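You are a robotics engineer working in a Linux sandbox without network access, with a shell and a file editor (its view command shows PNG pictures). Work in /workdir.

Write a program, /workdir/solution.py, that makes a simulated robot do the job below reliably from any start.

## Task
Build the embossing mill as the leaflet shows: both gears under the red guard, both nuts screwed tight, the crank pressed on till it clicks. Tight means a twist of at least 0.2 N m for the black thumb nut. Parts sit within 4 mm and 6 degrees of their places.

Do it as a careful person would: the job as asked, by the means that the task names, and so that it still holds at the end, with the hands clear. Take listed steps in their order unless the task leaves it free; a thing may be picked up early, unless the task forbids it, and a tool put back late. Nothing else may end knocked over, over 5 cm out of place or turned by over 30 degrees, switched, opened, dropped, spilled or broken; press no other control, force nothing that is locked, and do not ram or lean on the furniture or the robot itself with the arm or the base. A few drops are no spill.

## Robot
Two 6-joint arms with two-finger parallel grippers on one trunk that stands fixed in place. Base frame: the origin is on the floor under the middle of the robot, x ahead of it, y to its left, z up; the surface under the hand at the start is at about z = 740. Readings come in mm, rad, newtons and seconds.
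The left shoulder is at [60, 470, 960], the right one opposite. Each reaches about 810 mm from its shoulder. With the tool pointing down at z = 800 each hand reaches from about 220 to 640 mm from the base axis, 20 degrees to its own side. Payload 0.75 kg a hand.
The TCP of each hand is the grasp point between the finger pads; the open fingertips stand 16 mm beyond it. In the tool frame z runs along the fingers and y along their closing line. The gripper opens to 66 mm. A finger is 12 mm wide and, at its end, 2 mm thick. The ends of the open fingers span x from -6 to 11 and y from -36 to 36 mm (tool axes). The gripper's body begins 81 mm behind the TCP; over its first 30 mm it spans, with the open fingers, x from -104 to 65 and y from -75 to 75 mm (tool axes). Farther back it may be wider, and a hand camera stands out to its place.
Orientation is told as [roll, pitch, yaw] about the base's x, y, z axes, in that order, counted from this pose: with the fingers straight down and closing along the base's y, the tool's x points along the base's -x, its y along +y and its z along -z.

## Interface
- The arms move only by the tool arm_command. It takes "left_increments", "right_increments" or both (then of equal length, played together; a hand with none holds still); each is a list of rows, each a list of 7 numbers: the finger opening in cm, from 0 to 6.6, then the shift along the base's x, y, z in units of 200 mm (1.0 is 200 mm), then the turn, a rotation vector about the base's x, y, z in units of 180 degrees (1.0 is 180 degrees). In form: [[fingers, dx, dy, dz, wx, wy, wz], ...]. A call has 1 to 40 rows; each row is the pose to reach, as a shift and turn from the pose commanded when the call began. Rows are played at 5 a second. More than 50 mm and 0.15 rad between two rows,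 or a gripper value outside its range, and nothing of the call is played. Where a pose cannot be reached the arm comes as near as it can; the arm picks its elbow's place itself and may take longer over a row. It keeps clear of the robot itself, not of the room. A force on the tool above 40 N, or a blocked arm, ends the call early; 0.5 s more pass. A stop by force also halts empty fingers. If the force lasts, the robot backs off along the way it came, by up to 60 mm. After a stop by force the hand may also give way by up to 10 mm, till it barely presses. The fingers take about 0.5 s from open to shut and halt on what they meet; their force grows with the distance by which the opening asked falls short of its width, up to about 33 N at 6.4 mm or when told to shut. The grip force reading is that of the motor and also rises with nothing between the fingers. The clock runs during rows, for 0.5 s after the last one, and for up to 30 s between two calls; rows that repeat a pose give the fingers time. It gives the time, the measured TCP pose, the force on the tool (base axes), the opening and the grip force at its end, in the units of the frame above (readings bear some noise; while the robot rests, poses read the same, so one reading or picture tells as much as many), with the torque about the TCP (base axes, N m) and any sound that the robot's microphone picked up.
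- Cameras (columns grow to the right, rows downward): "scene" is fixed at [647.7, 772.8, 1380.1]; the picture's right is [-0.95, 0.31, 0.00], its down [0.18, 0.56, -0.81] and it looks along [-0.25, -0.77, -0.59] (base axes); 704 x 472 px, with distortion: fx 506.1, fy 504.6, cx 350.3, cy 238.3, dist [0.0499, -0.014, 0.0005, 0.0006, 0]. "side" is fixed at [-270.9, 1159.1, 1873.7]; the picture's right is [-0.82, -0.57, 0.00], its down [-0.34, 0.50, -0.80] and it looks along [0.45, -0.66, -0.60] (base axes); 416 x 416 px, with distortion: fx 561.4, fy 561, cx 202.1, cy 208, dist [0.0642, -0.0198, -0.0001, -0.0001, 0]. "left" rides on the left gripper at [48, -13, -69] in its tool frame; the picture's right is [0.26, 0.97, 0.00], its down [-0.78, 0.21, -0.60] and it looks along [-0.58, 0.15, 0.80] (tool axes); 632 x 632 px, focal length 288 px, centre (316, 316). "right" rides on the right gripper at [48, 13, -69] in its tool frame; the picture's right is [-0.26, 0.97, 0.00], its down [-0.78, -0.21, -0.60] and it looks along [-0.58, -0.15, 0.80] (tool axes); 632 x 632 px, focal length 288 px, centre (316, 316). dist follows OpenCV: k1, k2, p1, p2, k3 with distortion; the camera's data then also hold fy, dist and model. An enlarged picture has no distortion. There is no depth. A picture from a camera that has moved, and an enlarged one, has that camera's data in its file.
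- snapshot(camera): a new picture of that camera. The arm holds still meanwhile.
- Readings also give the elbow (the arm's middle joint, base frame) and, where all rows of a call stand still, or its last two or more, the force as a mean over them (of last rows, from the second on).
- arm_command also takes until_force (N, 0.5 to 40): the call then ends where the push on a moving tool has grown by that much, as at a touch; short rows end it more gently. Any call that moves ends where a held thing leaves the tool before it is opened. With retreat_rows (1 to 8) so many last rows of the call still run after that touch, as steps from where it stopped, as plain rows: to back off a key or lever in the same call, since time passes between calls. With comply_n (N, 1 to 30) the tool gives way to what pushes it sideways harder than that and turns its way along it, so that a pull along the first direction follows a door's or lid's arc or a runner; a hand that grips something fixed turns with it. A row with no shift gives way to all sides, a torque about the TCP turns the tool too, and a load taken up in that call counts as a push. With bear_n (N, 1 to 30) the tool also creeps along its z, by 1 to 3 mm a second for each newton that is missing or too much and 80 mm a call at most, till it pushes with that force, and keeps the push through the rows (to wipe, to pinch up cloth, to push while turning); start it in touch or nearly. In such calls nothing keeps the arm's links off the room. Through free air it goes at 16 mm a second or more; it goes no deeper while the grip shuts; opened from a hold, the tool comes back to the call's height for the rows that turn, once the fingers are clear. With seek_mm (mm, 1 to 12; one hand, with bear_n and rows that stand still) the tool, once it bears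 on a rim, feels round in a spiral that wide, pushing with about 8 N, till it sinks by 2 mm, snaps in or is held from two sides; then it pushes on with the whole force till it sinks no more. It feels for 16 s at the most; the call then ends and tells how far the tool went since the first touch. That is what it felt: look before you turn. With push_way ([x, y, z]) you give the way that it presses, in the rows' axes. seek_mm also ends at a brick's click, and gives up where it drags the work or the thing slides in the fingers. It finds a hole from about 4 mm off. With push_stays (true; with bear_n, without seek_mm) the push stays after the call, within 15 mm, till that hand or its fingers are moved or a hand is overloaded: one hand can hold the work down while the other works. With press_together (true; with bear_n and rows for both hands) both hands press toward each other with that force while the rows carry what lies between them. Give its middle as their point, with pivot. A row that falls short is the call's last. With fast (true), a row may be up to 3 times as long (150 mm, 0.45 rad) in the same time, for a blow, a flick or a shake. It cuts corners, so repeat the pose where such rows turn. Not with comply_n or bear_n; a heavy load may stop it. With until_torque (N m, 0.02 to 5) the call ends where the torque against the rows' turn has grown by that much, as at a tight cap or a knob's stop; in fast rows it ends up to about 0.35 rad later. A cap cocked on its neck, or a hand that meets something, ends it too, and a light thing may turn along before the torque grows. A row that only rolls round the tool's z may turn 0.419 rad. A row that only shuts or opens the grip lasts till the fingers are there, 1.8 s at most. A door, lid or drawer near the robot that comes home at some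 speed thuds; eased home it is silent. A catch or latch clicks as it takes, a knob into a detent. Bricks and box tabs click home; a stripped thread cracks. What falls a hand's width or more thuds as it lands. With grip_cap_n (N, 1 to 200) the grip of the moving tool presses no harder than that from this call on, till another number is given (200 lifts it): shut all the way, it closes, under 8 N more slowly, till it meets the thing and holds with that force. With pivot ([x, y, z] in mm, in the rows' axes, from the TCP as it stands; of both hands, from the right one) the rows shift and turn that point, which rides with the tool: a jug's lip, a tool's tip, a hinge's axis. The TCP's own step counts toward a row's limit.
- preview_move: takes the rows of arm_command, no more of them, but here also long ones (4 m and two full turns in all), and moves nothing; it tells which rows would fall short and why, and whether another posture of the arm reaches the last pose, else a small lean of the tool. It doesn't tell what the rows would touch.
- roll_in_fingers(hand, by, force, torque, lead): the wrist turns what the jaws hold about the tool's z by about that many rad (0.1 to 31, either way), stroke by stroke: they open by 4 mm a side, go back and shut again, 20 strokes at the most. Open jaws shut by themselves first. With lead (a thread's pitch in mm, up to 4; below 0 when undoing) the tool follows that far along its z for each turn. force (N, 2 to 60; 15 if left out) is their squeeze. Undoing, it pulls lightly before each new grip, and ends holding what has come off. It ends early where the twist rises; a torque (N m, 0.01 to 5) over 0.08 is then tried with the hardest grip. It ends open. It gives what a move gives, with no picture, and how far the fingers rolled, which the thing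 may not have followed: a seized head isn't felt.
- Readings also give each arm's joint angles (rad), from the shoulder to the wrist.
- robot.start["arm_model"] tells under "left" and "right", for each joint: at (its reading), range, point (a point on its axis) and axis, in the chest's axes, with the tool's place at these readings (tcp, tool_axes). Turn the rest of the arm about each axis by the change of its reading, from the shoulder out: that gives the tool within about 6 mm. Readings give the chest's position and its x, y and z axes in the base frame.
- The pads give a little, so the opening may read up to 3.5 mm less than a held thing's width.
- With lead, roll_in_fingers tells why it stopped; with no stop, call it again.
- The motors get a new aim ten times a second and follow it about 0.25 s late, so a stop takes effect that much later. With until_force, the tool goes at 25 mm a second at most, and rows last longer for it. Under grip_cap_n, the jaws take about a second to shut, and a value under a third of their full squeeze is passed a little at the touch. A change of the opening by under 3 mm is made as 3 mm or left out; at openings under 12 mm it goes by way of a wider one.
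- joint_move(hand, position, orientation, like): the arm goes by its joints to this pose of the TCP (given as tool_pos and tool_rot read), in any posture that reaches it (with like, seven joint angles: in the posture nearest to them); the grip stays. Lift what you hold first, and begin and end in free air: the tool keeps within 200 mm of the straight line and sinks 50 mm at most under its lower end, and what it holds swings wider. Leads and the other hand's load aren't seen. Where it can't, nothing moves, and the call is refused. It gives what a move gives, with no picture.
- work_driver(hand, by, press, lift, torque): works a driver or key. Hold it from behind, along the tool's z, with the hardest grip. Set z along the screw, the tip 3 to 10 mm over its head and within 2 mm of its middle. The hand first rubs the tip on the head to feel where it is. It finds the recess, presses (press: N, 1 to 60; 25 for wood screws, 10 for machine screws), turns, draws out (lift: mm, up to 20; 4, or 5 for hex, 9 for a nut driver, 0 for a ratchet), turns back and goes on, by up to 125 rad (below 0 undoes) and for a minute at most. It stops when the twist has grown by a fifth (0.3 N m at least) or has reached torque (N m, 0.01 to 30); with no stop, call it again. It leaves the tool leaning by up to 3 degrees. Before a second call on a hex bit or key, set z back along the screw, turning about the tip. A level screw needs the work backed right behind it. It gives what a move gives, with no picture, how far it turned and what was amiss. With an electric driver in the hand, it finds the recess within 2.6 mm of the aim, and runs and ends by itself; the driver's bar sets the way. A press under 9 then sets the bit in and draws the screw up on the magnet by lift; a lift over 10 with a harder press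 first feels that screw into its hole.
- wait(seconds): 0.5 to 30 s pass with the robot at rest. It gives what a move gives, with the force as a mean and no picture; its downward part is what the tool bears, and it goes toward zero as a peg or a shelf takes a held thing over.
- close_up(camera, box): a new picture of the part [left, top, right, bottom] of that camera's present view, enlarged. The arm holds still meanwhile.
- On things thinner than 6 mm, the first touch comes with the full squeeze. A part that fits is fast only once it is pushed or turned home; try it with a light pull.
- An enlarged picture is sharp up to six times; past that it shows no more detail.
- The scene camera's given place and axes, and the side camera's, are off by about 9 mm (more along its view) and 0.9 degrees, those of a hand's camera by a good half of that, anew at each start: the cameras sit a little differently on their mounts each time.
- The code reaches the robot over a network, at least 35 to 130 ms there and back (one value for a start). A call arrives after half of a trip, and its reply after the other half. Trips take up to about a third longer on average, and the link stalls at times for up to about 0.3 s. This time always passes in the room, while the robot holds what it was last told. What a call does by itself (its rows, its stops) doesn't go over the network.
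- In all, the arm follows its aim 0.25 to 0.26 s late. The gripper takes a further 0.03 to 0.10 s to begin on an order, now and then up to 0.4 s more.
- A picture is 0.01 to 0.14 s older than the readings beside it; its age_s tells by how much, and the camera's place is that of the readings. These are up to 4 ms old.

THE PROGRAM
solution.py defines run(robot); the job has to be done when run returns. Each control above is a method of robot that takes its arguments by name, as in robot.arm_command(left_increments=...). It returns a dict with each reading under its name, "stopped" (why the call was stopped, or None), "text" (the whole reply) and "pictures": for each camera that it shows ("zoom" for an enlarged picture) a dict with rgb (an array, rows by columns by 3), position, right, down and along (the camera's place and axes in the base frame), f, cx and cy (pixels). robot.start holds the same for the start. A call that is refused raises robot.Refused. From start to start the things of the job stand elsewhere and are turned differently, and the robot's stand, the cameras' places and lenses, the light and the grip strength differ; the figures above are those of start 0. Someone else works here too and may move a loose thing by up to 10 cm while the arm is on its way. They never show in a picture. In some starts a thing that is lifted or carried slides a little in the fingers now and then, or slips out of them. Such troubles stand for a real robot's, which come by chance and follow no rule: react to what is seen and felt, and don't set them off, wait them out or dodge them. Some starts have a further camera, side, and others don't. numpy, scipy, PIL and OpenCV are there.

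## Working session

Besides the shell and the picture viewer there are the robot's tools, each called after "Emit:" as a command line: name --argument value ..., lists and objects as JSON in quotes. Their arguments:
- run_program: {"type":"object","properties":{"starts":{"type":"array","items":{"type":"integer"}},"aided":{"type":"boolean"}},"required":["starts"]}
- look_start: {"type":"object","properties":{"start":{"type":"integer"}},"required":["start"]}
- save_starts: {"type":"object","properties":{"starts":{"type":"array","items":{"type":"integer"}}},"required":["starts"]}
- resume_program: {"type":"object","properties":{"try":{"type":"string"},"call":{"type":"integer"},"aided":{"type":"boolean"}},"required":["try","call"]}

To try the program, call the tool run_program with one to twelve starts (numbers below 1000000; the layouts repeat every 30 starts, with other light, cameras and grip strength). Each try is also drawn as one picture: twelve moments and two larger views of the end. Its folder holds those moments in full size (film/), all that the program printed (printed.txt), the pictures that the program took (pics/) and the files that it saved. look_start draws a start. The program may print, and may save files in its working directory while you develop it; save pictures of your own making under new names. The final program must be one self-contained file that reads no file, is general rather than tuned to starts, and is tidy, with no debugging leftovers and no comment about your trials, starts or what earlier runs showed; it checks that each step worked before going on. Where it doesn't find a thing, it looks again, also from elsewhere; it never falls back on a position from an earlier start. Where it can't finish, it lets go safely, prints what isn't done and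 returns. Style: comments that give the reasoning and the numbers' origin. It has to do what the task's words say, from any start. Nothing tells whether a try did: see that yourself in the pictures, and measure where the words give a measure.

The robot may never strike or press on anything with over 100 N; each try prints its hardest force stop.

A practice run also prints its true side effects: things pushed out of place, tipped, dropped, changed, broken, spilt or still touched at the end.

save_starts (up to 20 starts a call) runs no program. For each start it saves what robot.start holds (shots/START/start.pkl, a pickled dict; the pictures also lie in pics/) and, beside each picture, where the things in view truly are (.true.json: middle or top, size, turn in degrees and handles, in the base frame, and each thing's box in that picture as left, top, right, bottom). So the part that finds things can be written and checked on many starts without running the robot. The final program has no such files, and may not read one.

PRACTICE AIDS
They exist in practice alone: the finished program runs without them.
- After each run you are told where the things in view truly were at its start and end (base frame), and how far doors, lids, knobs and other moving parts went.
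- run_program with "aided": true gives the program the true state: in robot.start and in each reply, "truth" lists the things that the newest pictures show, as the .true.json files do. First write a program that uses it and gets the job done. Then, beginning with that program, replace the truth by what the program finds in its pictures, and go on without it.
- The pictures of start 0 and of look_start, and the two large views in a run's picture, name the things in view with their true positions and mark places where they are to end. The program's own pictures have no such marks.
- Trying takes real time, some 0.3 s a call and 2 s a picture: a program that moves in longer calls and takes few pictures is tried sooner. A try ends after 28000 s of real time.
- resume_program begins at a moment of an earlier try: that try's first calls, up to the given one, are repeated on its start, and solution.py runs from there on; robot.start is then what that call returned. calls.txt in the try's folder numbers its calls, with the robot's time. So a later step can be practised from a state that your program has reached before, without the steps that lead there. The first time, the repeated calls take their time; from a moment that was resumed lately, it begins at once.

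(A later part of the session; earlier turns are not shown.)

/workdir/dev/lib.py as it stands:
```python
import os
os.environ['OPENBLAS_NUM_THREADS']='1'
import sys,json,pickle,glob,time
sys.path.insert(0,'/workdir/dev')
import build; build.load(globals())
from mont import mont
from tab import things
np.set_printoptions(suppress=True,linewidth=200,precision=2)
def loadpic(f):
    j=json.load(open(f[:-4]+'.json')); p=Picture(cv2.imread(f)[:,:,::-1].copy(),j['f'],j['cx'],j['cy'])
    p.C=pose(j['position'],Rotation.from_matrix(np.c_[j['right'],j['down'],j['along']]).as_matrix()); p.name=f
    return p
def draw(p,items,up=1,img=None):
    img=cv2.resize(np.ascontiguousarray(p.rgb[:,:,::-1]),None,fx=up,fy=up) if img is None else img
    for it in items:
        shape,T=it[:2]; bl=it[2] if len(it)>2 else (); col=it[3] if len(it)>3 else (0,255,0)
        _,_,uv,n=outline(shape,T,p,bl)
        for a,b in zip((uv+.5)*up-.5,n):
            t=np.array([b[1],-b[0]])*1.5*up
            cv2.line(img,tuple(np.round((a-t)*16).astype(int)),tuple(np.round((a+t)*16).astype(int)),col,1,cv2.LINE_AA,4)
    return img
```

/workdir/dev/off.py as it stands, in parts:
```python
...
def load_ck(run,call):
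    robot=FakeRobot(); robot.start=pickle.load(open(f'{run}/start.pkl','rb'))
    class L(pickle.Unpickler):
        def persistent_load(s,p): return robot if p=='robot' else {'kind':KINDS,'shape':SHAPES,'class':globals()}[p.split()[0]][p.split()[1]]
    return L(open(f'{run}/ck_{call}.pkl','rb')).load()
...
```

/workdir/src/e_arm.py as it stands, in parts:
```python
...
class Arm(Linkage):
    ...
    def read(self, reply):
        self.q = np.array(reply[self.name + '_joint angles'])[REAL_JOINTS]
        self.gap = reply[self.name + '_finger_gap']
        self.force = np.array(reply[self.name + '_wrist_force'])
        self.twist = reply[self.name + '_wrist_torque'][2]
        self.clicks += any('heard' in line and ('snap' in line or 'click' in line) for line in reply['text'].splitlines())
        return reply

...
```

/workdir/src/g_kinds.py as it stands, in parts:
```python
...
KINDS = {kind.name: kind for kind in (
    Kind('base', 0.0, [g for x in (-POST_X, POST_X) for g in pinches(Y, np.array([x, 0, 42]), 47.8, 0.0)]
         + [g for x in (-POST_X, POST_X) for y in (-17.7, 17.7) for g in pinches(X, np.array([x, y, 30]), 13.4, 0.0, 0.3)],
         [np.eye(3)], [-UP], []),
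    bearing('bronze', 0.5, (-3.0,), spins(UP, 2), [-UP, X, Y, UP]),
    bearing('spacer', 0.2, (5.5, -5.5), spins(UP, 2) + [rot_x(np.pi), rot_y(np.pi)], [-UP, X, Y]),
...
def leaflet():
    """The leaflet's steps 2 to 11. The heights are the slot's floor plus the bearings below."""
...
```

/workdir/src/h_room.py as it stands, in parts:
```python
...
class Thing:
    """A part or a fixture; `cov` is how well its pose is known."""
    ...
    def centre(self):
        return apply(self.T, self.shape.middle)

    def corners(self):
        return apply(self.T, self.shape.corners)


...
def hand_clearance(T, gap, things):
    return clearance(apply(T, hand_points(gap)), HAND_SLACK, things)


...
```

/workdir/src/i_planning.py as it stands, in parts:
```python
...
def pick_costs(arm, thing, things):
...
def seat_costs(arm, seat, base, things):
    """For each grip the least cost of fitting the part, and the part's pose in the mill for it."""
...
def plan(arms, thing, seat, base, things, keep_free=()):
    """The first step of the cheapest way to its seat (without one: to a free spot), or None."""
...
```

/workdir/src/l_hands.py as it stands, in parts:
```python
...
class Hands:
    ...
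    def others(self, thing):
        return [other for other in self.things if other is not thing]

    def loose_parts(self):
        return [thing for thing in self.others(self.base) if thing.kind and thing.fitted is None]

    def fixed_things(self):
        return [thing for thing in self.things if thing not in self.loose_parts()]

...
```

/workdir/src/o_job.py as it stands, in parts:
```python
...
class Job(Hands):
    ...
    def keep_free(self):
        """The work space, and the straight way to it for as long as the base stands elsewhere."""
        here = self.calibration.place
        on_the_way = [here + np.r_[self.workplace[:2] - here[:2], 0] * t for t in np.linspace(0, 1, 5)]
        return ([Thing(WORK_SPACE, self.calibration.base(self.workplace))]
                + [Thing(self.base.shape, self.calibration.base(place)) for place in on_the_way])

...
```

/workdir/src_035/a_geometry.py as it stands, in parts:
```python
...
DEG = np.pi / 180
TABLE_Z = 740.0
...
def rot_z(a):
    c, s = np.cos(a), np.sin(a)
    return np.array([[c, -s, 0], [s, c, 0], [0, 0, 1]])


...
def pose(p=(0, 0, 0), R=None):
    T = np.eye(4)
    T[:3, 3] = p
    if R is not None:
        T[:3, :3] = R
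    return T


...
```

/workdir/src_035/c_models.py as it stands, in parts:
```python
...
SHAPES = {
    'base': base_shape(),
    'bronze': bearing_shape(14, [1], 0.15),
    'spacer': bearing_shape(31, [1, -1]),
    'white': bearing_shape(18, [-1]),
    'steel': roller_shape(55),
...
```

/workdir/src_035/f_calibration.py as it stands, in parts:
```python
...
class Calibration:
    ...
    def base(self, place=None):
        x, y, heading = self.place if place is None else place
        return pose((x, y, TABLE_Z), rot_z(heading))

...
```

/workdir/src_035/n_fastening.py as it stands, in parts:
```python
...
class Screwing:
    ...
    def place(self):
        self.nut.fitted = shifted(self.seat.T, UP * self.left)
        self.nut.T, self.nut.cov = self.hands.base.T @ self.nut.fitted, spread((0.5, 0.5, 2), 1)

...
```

View /tmp/a.png

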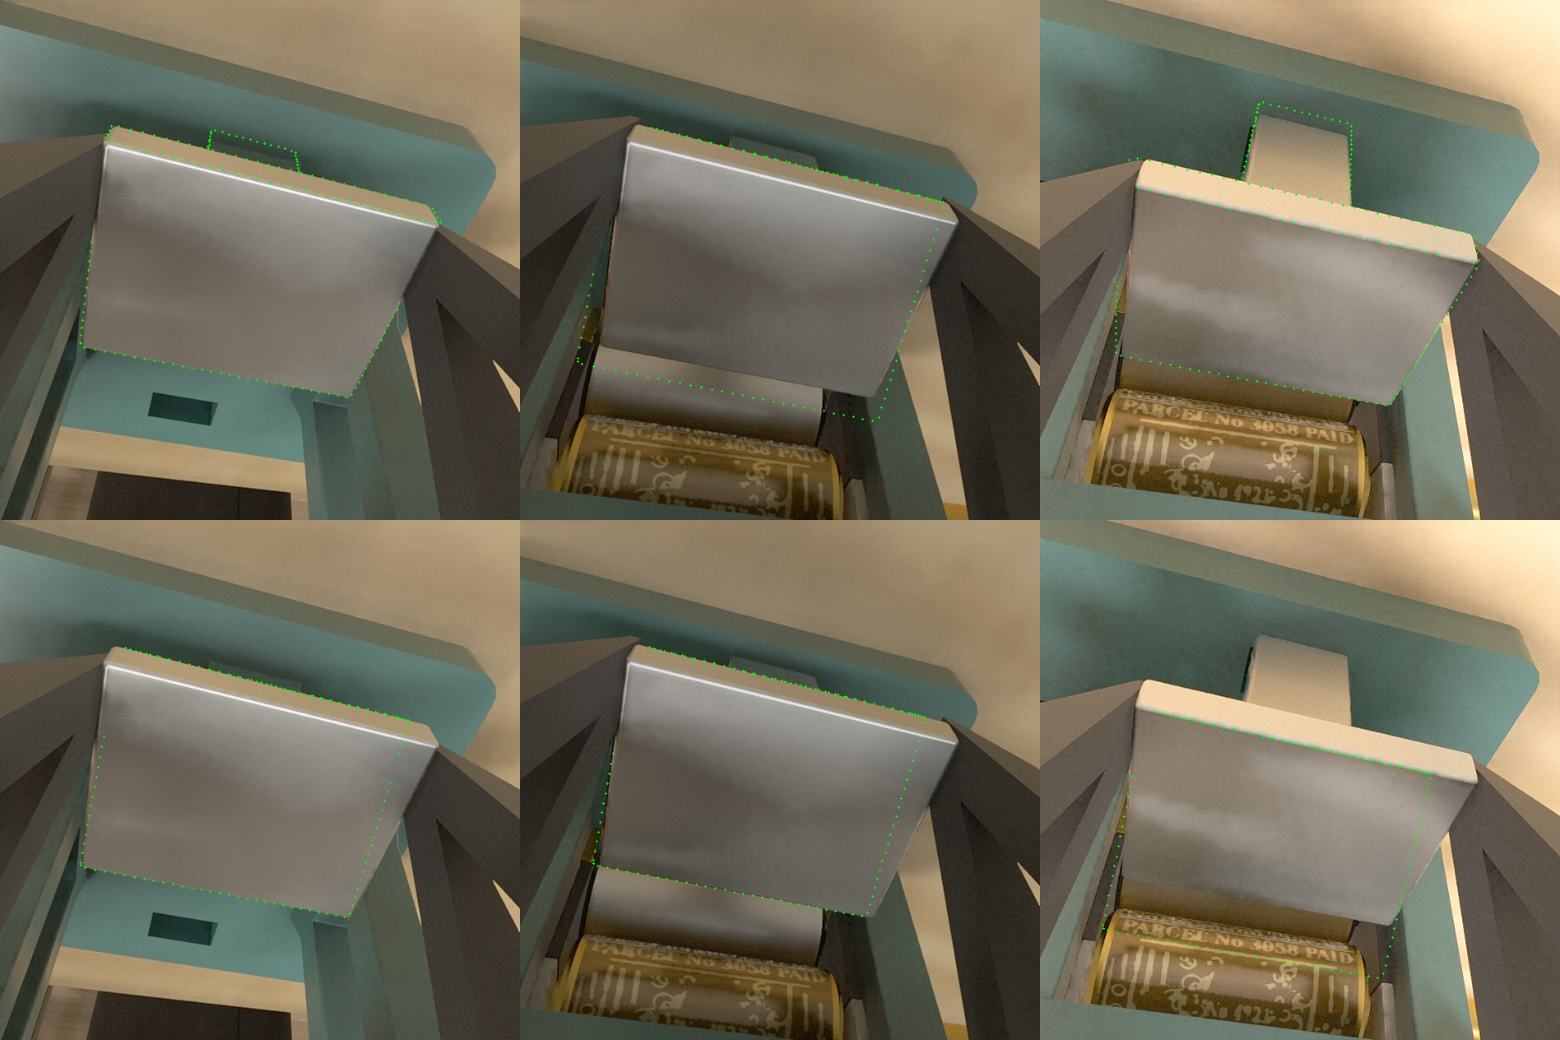

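```bash
cd /workdir; grep -E "PLAN|SETBACK|CHECKPOINT|FOUND|^      |CLEAR|SAID" runs/036_start184/log.txt | grep -v " low \|corner" | cut -c1-175 | tail -48; echo; grep -E "PLAN|SETBACK|CHECKPOINT|CLEAR|SAID|flip|NARROW" runs/036_start203/log.txt | cut -c1-175 | tail -42
```

```text
      table [727.8 291.3 757.4] up [ 9.5 -0.1  3.2] [75.1 62.7 69.1] 
      spacer [382.9 195.3 747.3] up [-10.0  -0.0   0.0] [68.9 67.5] 
      nut [486.9 199.6 759.2] up [ 0.1  0.0 10.0] [83.1 72.8] 
      spacer [525.0 409.1 757.4] up [-0.0  3.6  9.3] [68.9 78.4] 
      crank [ 609.9 -370.4  752.2] up [ 0.0 10.0 -0.0] [61.2 53.1] 
      nut [460.2 380.4 760.3] up [-0.0  0.0 10.0] [70.9 69.8] 
      bronze [510.0 131.9 750.5] up [ 1.8 -2.6  9.5] [72.6 70.8] 
93 CHECKPOINT surveyed 176.6 cpu 114 MB 247 
137 CHECKPOINT dragged 259.3 cpu 120 MB 247 
137 PLAN table 2.13 left False [579.4 240.7 775.4] [290.0 200.0 740.0] 
154 PLAN table 5.06 left False [727.8 291.3 757.4] [316.3 339.1 751.1] 
163     SAID arm_command stopped in row 6 (left hand): the held thing left the tool; the commanded pose is now the measured one 
163 SETBACK it slipped out of the fingers  @fill>bring>pick>see_held
176 FOUND 
      table [708.4 300.4 757.7] up [9.5 0.1 3.1] [63.1 63.1] 
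176 PLAN guard 2.51 left SHOVE [682.9 224.1 752.6] [  0.0 -18.0   0.0] 
187 PLAN guard 2.59 left SHOVE [683.3 200.1 753.2] [ -90.0 -108.0    0.0] 
202 SETBACK it is not where it was  @fill>bring>shove>find_again
210 FOUND 
      guard [715.9 195.3 748.2] up [-10.0  -0.0  -0.0] [90.3 92.7] 
210 PLAN table 3.96 left False [708.4 300.4 757.7] [316.3 339.1 751.1] 
226 PLAN guard 2.9 left SHOVE [715.4 194.9 748.7] [  0.0 138.0   0.0] 
245 PLAN guard 2.43 left SHOVE [718.8 334.3 750.0] [  0.0 138.0   0.0] 
264 PLAN guard 2.35 left SHOVE [719.7 474.5 751.0] [-138.0    0.0    0.0] 
283 PLAN guard 5.9 left False [584.8 471.4 750.9] [358.9 404.3 749.4] 
299 PLAN guard 2.91 left True [342.1 451.9 750.3] [-66.3   0.0   4.8] 
341 CHECKPOINT guard 591.3 cpu 166 MB 247 
341 PLAN table 2.05 left SHOVE [290.6 200.9 768.3] [-72.0  90.0   0.0] 
356 SETBACK it is not where it was  @fill>bring>shove>find_again
378 FOUND 
      table [282.5 215.1 750.0] up [-0.2 -9.6  2.9] [64.1 57.7 76.7] 
378 PLAN table 2.32 left False [291.7 351.1 758.5] [356.3 299.1 751.1] 
385     SAID arm_command stopped in row 6 (left hand): the held thing left the tool; the commanded pose is now the measured one 
385 SETBACK it slipped out of the fingers  @fill>bring>pick>see_held
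394 FOUND 
      table [288.7 353.2 759.6] up [9.5 0.1 3.1] [67.9 67.2] 
394 PLAN table 2.32 left False [288.7 353.2 759.6] [356.3 299.1 751.1] 
409 PLAN table 2.06 left SHOVE [331.1 311.0 759.9] [-78.0  48.0   0.0] 
424 PLAN table 2.34 left False [254.6 358.6 759.5] [316.3 359.1 751.1] 
439 PLAN table 2.06 left SHOVE [290.0 371.1 759.6] [-42.0 -12.0   0.0] 
452 PLAN table 2.34 left False [247.9 360.5 759.4] [316.3 359.1 751.1] 
467 PLAN table 2.06 left SHOVE [289.6 371.6 759.7] [-42.0 -12.0   0.0] 
480 PLAN table 2.34 left False [247.6 358.8 759.3] [316.3 359.1 751.1] 
495 PLAN table 2.06 left SHOVE [291.3 371.3 759.8] [-42.0 -12.0   0.0] 
508 PLAN table 2.34 left False [249.2 359.8 759.3] [316.3 359.1 751.1] 
523 PLAN table 2.06 left SHOVE [289.6 371.0 759.7] [-42.0 -12.0   0.0] 
536 PLAN table 2.34 left False [247.3 359.2 758.9] [316.3 359.1 751.1] 
551 PLAN table 2.06 left SHOVE [291.7 370.5 759.6] [-42.0 -12.0   0.0] 

307   flip guard 0.89 218 0.85 204 0.86 
307 PLAN white 3.53 left False [488.9 450.7 751.7] [340.0 450.0 750.4] 
307    NARROW 4.45 [20.0, 9.326613745673054] 
309   flip white 0.76 170 0.52 196 0.47 
311   flip white 0.74 155 0.48 189 0.42 
315   flip white 0.72 106 0.38 136 0.1 
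315    NARROW 0.64 [11.434308123694674, 18.722582545764737] 
317   flip white 0.71 106 0.4 135 0.16 
322   flip white 0.76 153 0.49 181 0.41 
322 PLAN guard 2.33 left SHOVE [592.6 472.1 766.2] [-138.0    0.0    0.0] 
324   flip guard 0.91 218 0.86 204 0.86 
330   flip guard 0.82 200 0.82 164 0.81 
332   flip guard 0.82 194 0.81 168 0.86 
334   flip guard 0.83 203 0.82 169 0.82 
336   flip guard 0.83 206 0.81 173 0.81 
338   flip guard 0.83 207 0.81 173 0.81 
341   flip guard 0.9 218 0.86 204 0.87 
341 PLAN guard 2.38 left SHOVE [461.0 471.3 766.0] [-42.0  -6.0   0.0] 
343   flip guard 0.9 218 0.86 204 0.88 
349   flip guard 0.82 214 0.81 180 0.81 
351   flip guard 0.82 211 0.8 179 0.81 
354   flip guard 0.9 218 0.87 204 0.89 
354 PLAN guard 7.26 left False [421.5 464.5 766.3] [510.0   0.0 740.0] 
356   flip guard 0.81 149 0.62 172 0.69 
357   flip white 0.59 204 0.56 170 0.72 
360   flip guard 0.79 177 0.77 180 0.96 
364   flip guard 0.72 111 0.74 155 1.46 
364 SETBACK it is the other way up  @fill>bring>pick>see_held
367   flip guard 0.72 156 0.72 144 0.92 
372   flip guard 0.62 169 0.77 150 1.38 
372 PLAN guard 7.54 left False [419.8 465.7 764.2] [510.0   0.0 740.0] 
374   flip guard 0.79 150 0.63 170 0.72 
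375   flip white 0.62 203 0.58 193 0.82 
378   flip guard 0.77 118 0.74 125 0.98 
383   flip guard 0.74 147 0.76 157 1.13 
383    NARROW 10.0 [1.2398788694184395, 20.0] 
383 SETBACK there is no clear way  @fill>bring>put_down>travel>route
384    NARROW 10.0 [1.748877066647501, 20.0] 
384 SETBACK there is no clear way  @take_stock>free_hand>set_aside>put_down>travel>route
385    NARROW 10.0 [1.7480726678324663, 20.0] 
386    NARROW 10.0 [1.7480726678324663, 20.0] 
387    NARROW 10.0 [1.7570086055802312, 20.0] 
```

```bash
cd /workdir; cat > /tmp/t1.py <<'E'
exec(open('/workdir/dev/off.py').read())
job=load_ck('runs/036_start184',341)
print(job.calibration.place*(1,1,1/DEG),job.workplace)
for t in job.things: print(t.kind.name if t.kind else 'fix', np.round(t.centre()), t.fitted is not None)
seat=[s for s in job.seats if s.kind.name=='table'][0]
for arm in job.arms:
    for things in ([],job.fixed_things(),job.things):
        c,g=seat_costs(arm,seat,job.base.T,things); print(arm.name,len(things),np.sort(c)[:4])
for p in job.loose_parts():
    if p.kind.name=='table':
        s=plan(job.arms,p,seat,job.base.T,job.things,job.keep_free()); print(s and s.cost,[pick_costs(a,p,job.others(p)).min() for a in job.arms])
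E
python3 /tmp/t1.py
```

```text
[339.97   2.76 -90.56] [305.    20.    -1.57]
base [340.  13. 798.] False
plate [ 610. -238.  759.] False
brass [ 519. -255.  773.] False
table [291. 201. 768.] False
white [462. 255. 757.] False
white [540. 323. 757.] False
bronze [428. 149. 754.] False
steel [ 456. -245.  772.] False
spacer [383. 195. 747.] False
nut [487. 200. 759.] False
spacer [521. 409. 760.] False
crank [ 610. -370.  752.] False
nut [460. 380. 760.] False
bronze [510. 132. 750.] False
fix [535. 271. 744.] False
fix [ 549. -286.  744.] False
fix [633. 309. 751.] False
fix [793. -79. 870.] False
steel [340.   9. 789.] True
brass [340.  -0. 820.] True
plate [340.   3. 843.] True
nut [358. -41. 854.] True
nut [322.  47. 854.] True
table [292. 351. 758.] False
guard [341.  69. 794.] True
left 0 [1.59 1.59 1.59 1.59]
left 11 [inf inf inf inf]
left 25 [inf inf inf inf]
right 0 [1.53 1.53 1.55 1.55]
right 11 [inf inf inf inf]
right 25 [inf inf inf inf]
None [np.float64(0.0003519132202635018), np.float64(4.022510968922496)]
None [np.float64(0.10819078250530612), np.float64(inf)]
```

```bash
cd /workdir; cat >> /tmp/t1.py <<'E'
kind=seat.kind
for arm in job.arms:
    c,g=seat_costs(arm,seat,job.base.T,[])
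    for k in np.argsort(c)[:40:4]:
        T=job.base.T@g[k]@kind.grips[k]
        print(arm.name,round(c[k],2),kind.widths[k],np.round(T[:3,2],2),[(t.kind.name if t.kind else 'fix',round(hand_clearance(T,kind.widths[k]+5,[t]),1)) for t in job.fixed_things() if hand_clearance(T,kind.widths[k]+5,[t])<3])
for t in job.things:
    if not t.kind: print(np.round(t.corners().min(0)),np.round(t.corners().max(0)))
print(np.round(job.base.T,3))
E
python3 /tmp/t1.py | tail -29
```

```text
None [np.float64(0.10819078250530612), np.float64(inf)]
left 1.59 58.0 [ 0.38 -0.   -0.92] [('base', -5.0), ('plate', -5.1), ('nut', -7.6), ('guard', -3.2)]
left 1.61 44.0 [-0.   -0.2  -0.98] [('base', -4.4), ('brass', -4.6), ('plate', -5.7), ('nut', -1.3)]
left 1.7 44.0 [-0.   -0.38 -0.92] [('base', -4.4), ('brass', -6.6), ('plate', -6.1), ('nut', -1.7)]
left 1.75 58.0 [ 0.38 -0.   -0.92] [('base', -4.4), ('plate', -5.1), ('nut', -7.2), ('guard', -2.8)]
left 1.76 58.0 [ 0.2  -0.   -0.98] [('base', -6.8), ('plate', -6.0), ('nut', -7.3), ('nut', 0.1), ('guard', -2.1)]
left 1.89 44.0 [-0.   -0.2  -0.98] [('brass', -5.5), ('plate', -5.7), ('nut', -0.6)]
left 2.05 44.0 [-0.01 -0.56 -0.83] [('base', -6.7), ('brass', -6.2), ('plate', -6.2), ('nut', -0.6), ('guard', -3.9)]
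left 2.06 58.0 [ 0.2  -0.   -0.98] [('base', -2.4), ('plate', -1.6), ('nut', -6.2), ('guard', -0.8)]
left 2.13 58.0 [ 0.38 -0.   -0.92] [('base', -6.1), ('brass', -1.1), ('plate', -5.7), ('nut', -6.5), ('nut', -6.2), ('guard', -3.2)]
left 2.22 44.0 [-0.   -0.38 -0.92] [('base', -4.6), ('brass', -4.8), ('plate', -5.6), ('nut', -0.3), ('guard', -0.7)]
right 1.53 58.0 [ 0.38 -0.   -0.92] [('base', -5.0), ('plate', -5.1), ('nut', -7.6), ('guard', -3.2)]
right 1.62 44.0 [ 0.    0.2  -0.98] [('base', -4.5), ('brass', -4.6), ('plate', -5.7), ('nut', -6.9)]
right 1.69 58.0 [ 0.38 -0.   -0.92] [('base', -4.4), ('plate', -5.1), ('nut', -7.2), ('guard', -2.8)]
right 1.76 44.0 [ 0.    0.38 -0.92] [('base', -5.8), ('brass', -4.8), ('plate', -6.1), ('nut', -6.9)]
right 1.77 44.0 [ 0.    0.38 -0.92] [('base', -3.4), ('brass', -7.8), ('plate', -6.1), ('nut', -7.2)]
right 1.87 44.0 [ 0.    0.2  -0.98] [('base', -0.8), ('brass', -5.5), ('plate', -6.0), ('nut', -6.2)]
right 1.95 58.0 [ 0.2  -0.   -0.98] [('base', -2.4), ('plate', -1.6), ('nut', -6.2), ('guard', -0.8)]
right 2.09 44.0 [ 0.01  0.56 -0.83] [('base', -6.1), ('brass', -4.5), ('plate', -6.2), ('nut', -7.3)]
right 2.1 44.0 [ 0.01  0.56 -0.83] [('base', -7.5), ('brass', -7.8), ('plate', -6.2), ('nut', -7.9)]
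right 2.13 44.0 [ 0.01  0.56 -0.83] [('base', -7.4), ('brass', -9.8), ('plate', -6.7), ('nut', -8.2)]
[405. 141. 740.] [665. 401. 748.]
[ 419. -417.  740.] [ 679. -155.  748.]
[611. 235. 740.] [655. 383. 762.]
[ 703. -291.  740.] [ 883.  133. 1000.]
[[ -0.01   1.     0.   339.97]
 [ -1.    -0.01   0.     2.76]
 [  0.     0.     1.   740.  ]
 [  0.     0.     0.     1.  ]]
```

```bash
cd /workdir; cat src/k_dragging.py; grep -h "PLACE" runs/03[56]_*/log.txt | awk '{print}' | wc -l; for r in runs/03[56]_*; do echo $r $(grep " PLACE" $r/log.txt | tail -1 | cut -d' ' -f3-) $(grep FIXTURES $r/log.txt | head -1 | sed 's/.*\[/[/'); done
```

```text
# ----------------------------------------------------------------------------------------
# The base is too heavy to lift, and mostly stands beyond where a hand can work from straight
# above. So it is first slid to a place that both arms reach, with the crank's end to the right.
# Pulled by a post it swings round like a trailer, so pulls at the two ends also turn it.
# ----------------------------------------------------------------------------------------

WORKPLACE = np.array([305.0, 20.0, -90 * DEG])
FOOT_MIDDLE, FOOT_SPREAD = np.array([-8.0, 0.0]), 80.0      # of its friction, fitted to pulls
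# Its friction is about 19 N, of which the wrist's lead makes up for 11. The joints' friction adds
# up to 18 N to the force reading, which stops the arm at 40 N: so pulls are slow.
DRAG_N, DRAG_ROW_MM = 11.0, 2.0
ELBOW_ROOM = 45.0       # parts nearer than this to the workplace are cleared away
FOOTPRINT = rounded((-84, 64), (-72, 72), 8.3)
FOOTPRINT = np.vstack([FOOTPRINT[::2]] + [np.linspace(a, b, 8)[1:-1] for a, b in
                                          zip(FOOTPRINT[4::5], np.roll(FOOTPRINT, -5, 0)[::5])])


def flat_turn(points, heading):
    c, s = np.cos(heading), np.sin(heading)
    return np.stack([c * points[..., 0] - s * points[..., 1], s * points[..., 0] + c * points[..., 1]], -1)


def dragged(place, pin, step, middle=FOOT_MIDDLE, radius=FOOT_SPREAD):
    """A thing's place (x, y, heading) after its point `pin` has been moved by a short step."""
    lever = flat_turn(pin - middle, place[..., 2])
    turn = (lever[..., 0] * step[..., 1] - lever[..., 1] * step[..., 0]) / (radius ** 2 + (lever ** 2).sum(-1))
    at = place[..., :2] + flat_turn(pin, place[..., 2]) + step
    heading = place[..., 2] + turn
    return np.concatenate([at - flat_turn(pin, heading), heading[..., None]], -1)


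def choose_workplace(fixtures, parts):
    """Near the usual one, clear of the mats, and where the fewest parts have to be moved."""
    def cost(place):
        rim = place[:2] + flat_turn(FOOTPRINT, place[2])
        area = Ground([Thing(SHAPES['base'], pose((*place[:2], TABLE_Z), rot_z(place[2])))])
        crowd = sum(area.room(part.corners()).min() < ELBOW_ROOM for part in parts)
        return 3 * max(14 - mats.room(rim).min(), 0) + 8 * crowd + 0.5 * norm(place - WORKPLACE)

    mats = Ground(fixtures)
    return min((WORKPLACE + (x, y, 0) for x in (-24, -16, -8, 0, 8) for y in (-20, -10, 0, 10)), key=cost)


def misplacement(place, goal):
    """In mm of pulling still to do: a radian of turning takes about 200."""
    return np.linalg.norm(place[..., :2] - goal[:2], axis=-1) + 200 * abs(wrap(place[..., 2] - goal[2]))


def plan_pulls(place, goal, arms, ground, stalled):
    """Pulls to begin with, best first: (what its series leaves to do, pin, step, count of steps).
    The first pull is to differ from the `stalled` steps."""
    pins = np.repeat([(POST_X, 0.0), (-POST_X, 0.0)], 24, 0)
    steps = np.tile(circle(10.0, sides=24), (2, 1))
    shoulders = np.array([arm.shoulder[:2] for arm in arms])

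    def room(places):
        return ground.room(places[..., None, :2] + flat_turn(FOOTPRINT, places[..., None, 2])).min(-1)

    def reach(places):
        return (places[..., :2] + flat_turn(pins, places[..., 2]))[..., None, :] - shoulders

    def search(opening):
        """A beam search through the series that open with one of these pulls."""
        beam, paid, firsts = place[None], np.zeros(1), None
        for _ in range(7):
            places = np.repeat(beam[:, None], 48, 1)
            allowed = (np.linalg.norm(reach(places), axis=-1) < 715) & (opening[:, None] | (firsts is not None))
            cost = np.repeat(paid[:, None], 48, 1) + 12
            cost += sum(25 * np.exp(steps @ step / 8 - 12.5) for step in stalled if firsts is None)
            least = np.minimum(room(beam), 8)[:, None] - 1
            found = []
            for count in range(1, 23):
                places = dragged(places, pins, steps)
                spare, ways = room(places), reach(places)
                far, radial = np.linalg.norm(ways, axis=-1), abs((unit(ways) * unit(steps)[:, None]).sum(-1))
                allowed &= (far < 715) & ((spare >= least) & (places[..., 0] > 262))[..., None]
                # A stretched arm shows the most friction when it moves along its own length.
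                cost = cost + 0.5 + 0.3 * (18 - spare).clip(0, None) + ((0.02 + 0.04 * radial) * (far - 590).clip(0, None)).min(-1)
                parent, pull = np.nonzero(allowed.any(-1))
                first = pull * 100 + count if firsts is None else firsts[parent]
                found.append((places[parent, pull], cost[parent, pull], first))
            places, cost, first = (np.concatenate(column) for column in zip(*found))
            if not len(cost):
                return
            order = np.argsort(cost + misplacement(places, goal))
            cells = np.c_[places[order, :2] / 25, wrap(places[order, 2]) / 0.2].round()
            order = order[np.sort(np.unique(cells, axis=0, return_index=True)[1])][:60]
            beam, paid, firsts = places[order], cost[order], first[order]
            yield from zip(paid + 2 * misplacement(beam, goal), misplacement(beam, goal), firsts)

    best = {}
    for _, left, first in sorted([*search(pins[:, 0] > 0), *search(pins[:, 0] < 0)]):
        best.setdefault(first, left)
    return [(left, pins[first // 100], steps[first // 100], first % 100) for first, left in best.items()]
134
runs/035_start180 [331.2 8.3 -90.7] 31.21 [305.0 20.0 -1.6]
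runs/035_start182 [323.9 -15.3 270.7] 34.17 [305.0 10.0 -1.6]
runs/035_start183 [304.8 -3.4 -88.5] 18.55 [305.0 10.0 -1.6]
runs/035_start184 [335.6 5.0 -92.6] 43.36 [305.0 20.0 -1.6]
runs/035_start188 [305.7 -26.3 -89.0] 49.83 [305.0 20.0 -1.6]
runs/035_start190 [316.0 2.9 -86.7] 31.67 [305.0 20.0 -1.6]
runs/035_start191 [332.5 12.1 -86.4] 41.32 [305.0 20.0 -1.6]
runs/035_start192 [320.2 -5.1 -84.2] 49.55 [305.0 20.0 -1.6]
runs/035_start200 [301.0 11.6 -89.6] 10.61 [305.0 20.0 -1.6]
runs/035_start205 [299.7 10.1 -88.3] 20.52 [289.0 20.0 -1.6]
runs/036_start180 [317.3 30.8 -90.1] 16.53 [305.0 20.0 -1.6]
runs/036_start183 [309.0 4.2 -86.9] 17.91 [305.0 10.0 -1.6]
runs/036_start184 [340.3 2.7 -90.6] 41.56 [305.0 20.0 -1.6]
runs/036_start190 [308.8 27.6 -87.9] 15.66 [305.0 20.0 -1.6]
runs/036_start191 [306.9 21.2 -90.2] 2.82 [305.0 20.0 -1.6]
runs/036_start192 [329.7 30.5 -93.1] 37.69 [305.0 20.0 -1.6]
runs/036_start193 [314.5 2.8 -87.7] 27.81 [305.0 20.0 -1.6]
runs/036_start194 [313.8 -21.8 -87.5] 51.37 [305.0 20.0 -1.6]
runs/036_start203 [317.2 -1.7 271.1] 20.86 [305.0 10.0 -1.6]
runs/036_start205 [297.7 11.5 -87.2] 22.07 [289.0 20.0 -1.6]
```

```bash
cd /workdir; cat > dev/wp1.py <<'E'
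exec(open('/workdir/dev/off.py').read())
job=load_ck('runs/036_start184',341)
for a in job.arms: a.errors=np.zeros(11)
seats=leaflet()
def costs(place):
    B=pose((place[0],place[1],TABLE_Z),rot_z(place[2]*DEG)); things=[Thing(SHAPES['base'],B,KINDS['base'])]; out=[]
    for i,s in enumerate(seats):
        if i in (0,2,7,9,10,11,12,13,14):
            out.append(min(seat_costs(a,s,B,things)[0].min() for a in job.arms))
        things.append(Thing(s.kind.shape,B@s.T,s.kind))
    return out
print('                  bronze steel white2 nut nut guard tabF tabN crank')
for p in [(x,y,-90) for x in (270,290,305,320,335) for y in (-20,20,50)]+[(305,20,a) for a in (-105,-98,-82,-75)]:
    print(p,' '.join(f'{c:5.1f}' for c in costs(p)),flush=True)
E
time python3 dev/wp1.py
```

```text
                  bronze steel white2 nut nut guard tabF tabN crank
(270, -20, -90)   0.0   0.0   0.6   0.0   0.0   0.4   0.6   0.4   0.3
(270, 20, -90)   0.0   0.0   0.6   0.0   0.0   0.4   0.6   0.4   0.3
(270, 50, -90)   0.0   0.0   0.6   0.0   0.0   0.4   0.4   0.4   0.3
(290, -20, -90)   0.0   0.1   0.6   0.0   0.0   0.4   0.8   0.3   0.3
(290, 20, -90)   0.0   0.0   0.6   0.0   0.0   0.4   0.8   0.3   0.3
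(290, 50, -90)   0.0   0.0   0.6   0.0   0.0   0.4   0.6   0.3   0.3
(305, -20, -90)   0.0   0.1   0.6   0.0   0.0   0.4   1.1   0.3   0.3
(305, 20, -90)   0.0   0.0   0.6   0.0   0.0   0.4   1.2   0.3   0.3
(305, 50, -90)   0.0   0.0   0.6   0.1   0.0   0.4   0.6   0.3   0.3
(320, -20, -90)   0.0   0.1   0.6   0.0   0.0   0.4   1.7   0.3   0.3
(320, 20, -90)   0.0   0.0   0.6   0.0   0.0   0.4   1.8   0.3   0.3
(320, 50, -90)   0.1   0.0   0.6   0.3   0.0   0.4   0.7   0.3   0.3
(335, -20, -90)   0.0   0.1   0.6   0.0   0.0   0.4   2.6   0.3   0.3
(335, 20, -90)   0.0   0.0   0.6   0.1   0.0   0.4   2.7   0.3   0.3
(335, 50, -90)   0.1   0.0   0.6   0.5   0.0   0.4   1.0   0.3   0.3
(305, 20, -105)   0.0   0.0   0.6   0.0   0.0   0.4   1.8   0.3   0.3
(305, 20, -98)   0.0   0.0   0.6   0.0   0.0   0.4   1.9   0.3   0.3
(305, 20, -82)   0.0   0.0   0.6   0.0   0.0   0.4   0.8   0.3   0.3
(305, 20, -75)   0.0   0.0   0.6   0.1   0.0   0.4   0.6   0.3   0.3
real	0m43.854s
user	0m42.192s
sys	0m1.125s
```

```bash
cd /workdir; for k in guard bronze white; do echo -n "$k: "; grep -h " flip $k" runs/036_*/log.txt | awk '{print $8}' | sort -n | awk '{a[NR]=$1} END{print NR, a[1],a[int(NR*0.1)+1],a[int(NR/2)],a[int(NR*0.9)],a[int(NR*0.97)],a[NR]}'; done; grep " flip " runs/036_*/log.txt | awk '$8>0.97' | cut -c6-80; grep -h " flip guard" runs/036_start19[013]/log.txt | awk '{printf "%s:%s ",$1,$8}'
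```

```text
guard: 307 0.0 0.6 0.7 0.98 1.0 1.46
bronze: 13 0.43 0.57 0.68 0.81 0.81 0.82
white: 16 0.1 0.16 0.49 0.75 0.79 0.82
036_start183/log.txt:208   flip guard 0.86 122 0.86 122 1.0 
036_start183/log.txt:210   flip guard 0.87 122 0.88 122 1.01 
036_start183/log.txt:214   flip guard 0.93 112 0.92 112 0.99 
036_start183/log.txt:217   flip guard 0.91 112 0.92 112 1.0 
036_start183/log.txt:222   flip guard 0.89 122 0.89 122 1.0 
036_start184/log.txt:157   flip guard 0.86 97 0.82 109 1.04 
036_start184/log.txt:187   flip guard 0.94 150 0.94 150 1.0 
036_start184/log.txt:189   flip guard 0.93 151 0.93 151 1.0 
036_start184/log.txt:228   flip guard 0.94 177 0.94 177 1.0 
036_start184/log.txt:245   flip guard 0.94 177 0.94 177 1.0 
036_start184/log.txt:247   flip guard 0.94 177 0.94 177 1.0 
036_start184/log.txt:253   flip guard 0.95 112 0.95 112 1.0 
036_start184/log.txt:255   flip guard 0.94 112 0.94 112 1.0 
036_start184/log.txt:257   flip guard 0.93 112 0.93 112 1.0 
036_start184/log.txt:259   flip guard 0.93 112 0.93 112 1.0 
036_start184/log.txt:261   flip guard 0.93 112 0.93 112 1.0 
036_start184/log.txt:272   flip guard 0.93 145 0.94 140 0.98 
036_start184/log.txt:274   flip guard 0.94 145 0.94 141 0.98 
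036_start184/log.txt:276   flip guard 0.94 146 0.94 144 0.98 
036_start184/log.txt:278   flip guard 0.94 147 0.94 146 0.99 
036_start184/log.txt:280   flip guard 0.94 146 0.94 145 0.98 
036_start184/log.txt:285   flip guard 0.9 122 0.9 122 1.0 
036_start184/log.txt:288   flip guard 0.92 122 0.92 122 1.0 
036_start184/log.txt:292   flip guard 0.92 108 0.92 108 1.0 
036_start184/log.txt:294   flip guard 0.94 108 0.94 108 1.0 
036_start184/log.txt:299   flip guard 0.96 122 0.96 122 1.0 
036_start193/log.txt:169   flip guard 0.9 142 0.89 174 1.19 
036_start193/log.txt:176   flip guard 0.93 120 0.93 120 1.0 
036_start193/log.txt:181   flip guard 0.88 113 0.88 113 1.0 
036_start193/log.txt:183   flip guard 0.91 112 0.91 112 1.0 
036_start193/log.txt:188   flip guard 0.92 122 0.92 122 1.0 
036_start203/log.txt:201   flip guard 0.74 204 0.78 237 1.27 
036_start203/log.txt:364   flip guard 0.72 111 0.74 155 1.46 
036_start203/log.txt:372   flip guard 0.62 169 0.77 150 1.38 
036_start203/log.txt:378   flip guard 0.77 118 0.74 125 0.98 
036_start203/log.txt:383   flip guard 0.74 147 0.76 157 1.13 
221:0.68 224:0.71 228:0.7 231:0.68 234:0.69 236:0.65 238:0.65 240:0.59 242:0.57 244:0.71 246:0.69 248:0.67 250:0.62 252:0.6 254:0.58 258:0.62 222:0.7 228:0.41 230:0.37 232:0.51 234:0.56 237:0.76 240:0.89 256:0.76 262:0.75 264:0.81 266:0.86 269:0.69 271:0.7 277:0.74 279:0.78 281:0.83 283:0.95 286:0.66 288:0.58 291:0.64 295:0.61 298:0.56 303:0.58 307:0.66 309:0.63 313:0.6 316:0.49 321:0.53 325:0.78 327:0.82 331:0.76 333:0.79 336:0.74 338:0.75 340:0.76 342:0.74 344:0.69 346:0.71 348:0.7 350:0.76 352:0.71 354:0.73 356:0.7 358:0.7 360:0.73 364:0.72 169:1.19 173:0.87 176:1.0 181:1.0 183:1.0 188:1.0 190:0.61 193:0.67 198:0.77 200:0.7 203:0.72 205:0.69 207:0.63 209:0.66 211:0.66 213:0.69 215:0.69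 217:0.74 219:0.69 221:0.68 223:0.67 225:0.69 227:0.67 229:0.7 231:0.66 233:0.68 235:0.69 237:0.7 239:0.7 241:0.7 243:0.67 245:0.69 247:0.68 249:0.63 251:0.65 255:0.7 
```

```bash
cd /workdir; grep -B7 -A1 "left the tool" runs/036_start184/log.txt runs/036_start191/log.txt runs/035_*/log.txt | grep -v "flip\|travel" | cut -c6-190 | sed 's/the commanded pose.*//' | head -90
```

```text
036_start184/log.txt-156 see table 0.6 201 [-5.2  3.7 -0.4] [0.3 0.3 0.2] [694.7 289.4 747.5] #25
036_start184/log.txt-157 see guard 0.86 97 [-1.8  1.8  1.3] [ 0.1  0.2 -0.0] [662.4 179.0 752.6] #26
036_start184/log.txt-159 see table 0.65 198 [-0.8 -0.3  1.9] [ 0.7 -0.0  0.3] [693.9 289.2 749.4] #27
036_start184/log.txt-160 settle [ 0.3  1.6 -2.2] [-0.2  0.2  0.1] [ 3.8 -4.4  3.3 -8.4  1.3  6.8]  
036_start184/log.txt-161 settle [-0.6  1.0 -3.5] [-0.1  0.1 -0.0] [ 1.8 -2.4 -6.7  2.6  8.3 -4.2]  
036_start184/log.txt-162 gap 13.1 13.5 
036_start184/log.txt:163     SAID arm_command stopped in row 6 (left hand): the held thing left the tool; 
036_start184/log.txt-163 SETBACK it slipped out of the fingers  @fill>bring>pick>see_held

036_start184/log.txt-      table [282.5 215.1 750.0] up [-0.2 -9.6  2.9] [64.1 57.7 76.7] 
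036_start184/log.txt-378 PLAN table 2.32 left False [291.7 351.1 758.5] [356.3 299.1 751.1] 
036_start184/log.txt-380 see table 0.71 193 [ 1.2 -0.3  0.7] [0.4 0.8 0.0] [319.3 339.7 750.0] #107
036_start184/log.txt-382 see table 0.65 176 [0.2 0.1 0.2] [0.1 0.1 0.3] [319.5 339.8 750.2] #108
036_start184/log.txt-383 settle [-1.3  0.5 -0.1] [ 0.0  0.1 -0.3] [ 0.1  2.0 -3.8 -2.0 -0.0  6.9]  
036_start184/log.txt-384 gap 43.2 44.0 
036_start184/log.txt:385     SAID arm_command stopped in row 6 (left hand): the held thing left the tool; 
036_start184/log.txt-385 SETBACK it slipped out of the fingers  @fill>bring>pick>see_held

036_start191/log.txt-202 see table 0.94 106 [-1.2  1.3 -3.0] [-0.1  0.2  0.1] [308.9 370.9 736.1] #41
036_start191/log.txt-202 PLAN table 2.49 left False [673.7 375.3 772.8] [380.0 450.0 740.0] 
036_start191/log.txt-204 see table 0.91 105 [-3.3 -0.3  1.2] [-0.5  0.1 -0.0] [670.5 375.2 744.1] #42
036_start191/log.txt-206 see table 0.88 104 [-0.2  0.3  1.4] [-0.3 -0.2 -0.1] [670.3 375.5 745.4] #43
036_start191/log.txt-207 settle [-0.2  0.7 -0.6] [-0.0  0.2  0.0] [ 1.5 -2.0  2.5 -1.1 -4.1  0.9]  
036_start191/log.txt-208 gap 57.3 58.0 
036_start191/log.txt:209     SAID arm_command stopped in row 5 (left hand): the held thing left the tool; 
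036_start191/log.txt-209 SETBACK it slipped out of the fingers  @fill>bring>pick>see_held

036_start191/log.txt-450 PLAN table 0.48 left True [351.3 311.1 769.5] [  0.0 -50.0   4.8] 
036_start191/log.txt-452 see table 0.7 179 [ 2.2 -0.3 -2.1] [ 0.0  0.1 -0.0] [353.5 311.0 737.4] #168
036_start191/log.txt-454 see table 0.69 194 [0.1 0.2 1.2] [-0.3  0.0 -0.1] [353.6 311.2 738.6] #169
036_start191/log.txt-455 settle [0.5 1.2 0.2] [ 0.1  0.2 -0.0] [ 4.8 -0.1  2.0 -1.4 -5.3  5.6]  
036_start191/log.txt-456 gap 57.3 58.0 
036_start191/log.txt-458 held 0.67 10 [-1.7 -0.2 -0.6] [ 0.3 -0.3  0.1] 57.3 #170
036_start191/log.txt:459     SAID arm_command stopped in row 4 (left hand): the held thing left the tool; 

035_start180/log.txt-462 held 0.58 0 [-0.2  0.0  0.2] [-0.2  0.5  0.5] 24.3 #204
035_start180/log.txt-462 local 0.66 175 [ 0.5 -0.6 -0.5] #205
035_start180/log.txt-462   DOWN [-0.4 -0.6  0.0] over entry -2.0 left 6.5 [-0.3 -0.6 -0.4] [-5.3  9.2 -1.0] 
035_start180/log.txt-463   STROKE 6.5 5.21 24.3 0.07 [-3.1  5.7 -5.3] [ 3.0  2.0 13.1]  
035_start180/log.txt-466 see nut 0.59 175 [ 0.1 -0.0 -0.2] [-0.3 -0.0  0.2] [348.4 -34.7 859.8] #206
035_start180/log.txt-467 settle [ 0.1 -2.7  3.8] [-0.2 -0.1 -0.2] [ -2.4 -10.0  31.9   0.7 -17.9   1.8]  
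035_start180/log.txt-468 settle [ 1.5  0.3 -5.0] [ 0.2 -0.1  0.3] [ 1.6 -8.0 -1.1  2.7  7.1 -3.2]  
035_start180/log.txt:469     SAID arm_command stopped in row 2 (left hand): the held thing left the tool; 
035_start180/log.txt-469 SETBACK the nut is not on its stud  @fill>bring>fit>screw>screw>regrip

035_start188/log.txt-846 see table 0.75 136 [-2.7  2.7 -2.8] [ 2.1  0.1 -0.3] [267.9 232.8 735.5] #335
035_start188/log.txt-846 PLAN table 0.44 left True [267.9 231.7 765.5] [  0.0 -50.0   4.8] 
035_start188/log.txt-848 see table 0.68 171 [ 1.6 -3.4  2.1] [-2.2  0.2  0.0] [269.5 229.4 737.6] #336
035_start188/log.txt-850 see table 0.68 186 [-0.3  0.1  0.8] [ 0.3 -0.1  0.2] [269.1 229.5 738.4] #337
035_start188/log.txt-851 settle [ 0.4 -0.4 -0.7] [-0.1 -0.2  0.4] [ -2.1  -2.4  -1.0   8.4   6.8 -15.7]  
035_start188/log.txt-852 gap 57.2 58.0 
035_start188/log.txt:853     SAID arm_command stopped in row 6 (left hand): the held thing left the tool; 
035_start188/log.txt-853 SETBACK it slipped out of the fingers  @fill>bring>pick>see_held
```

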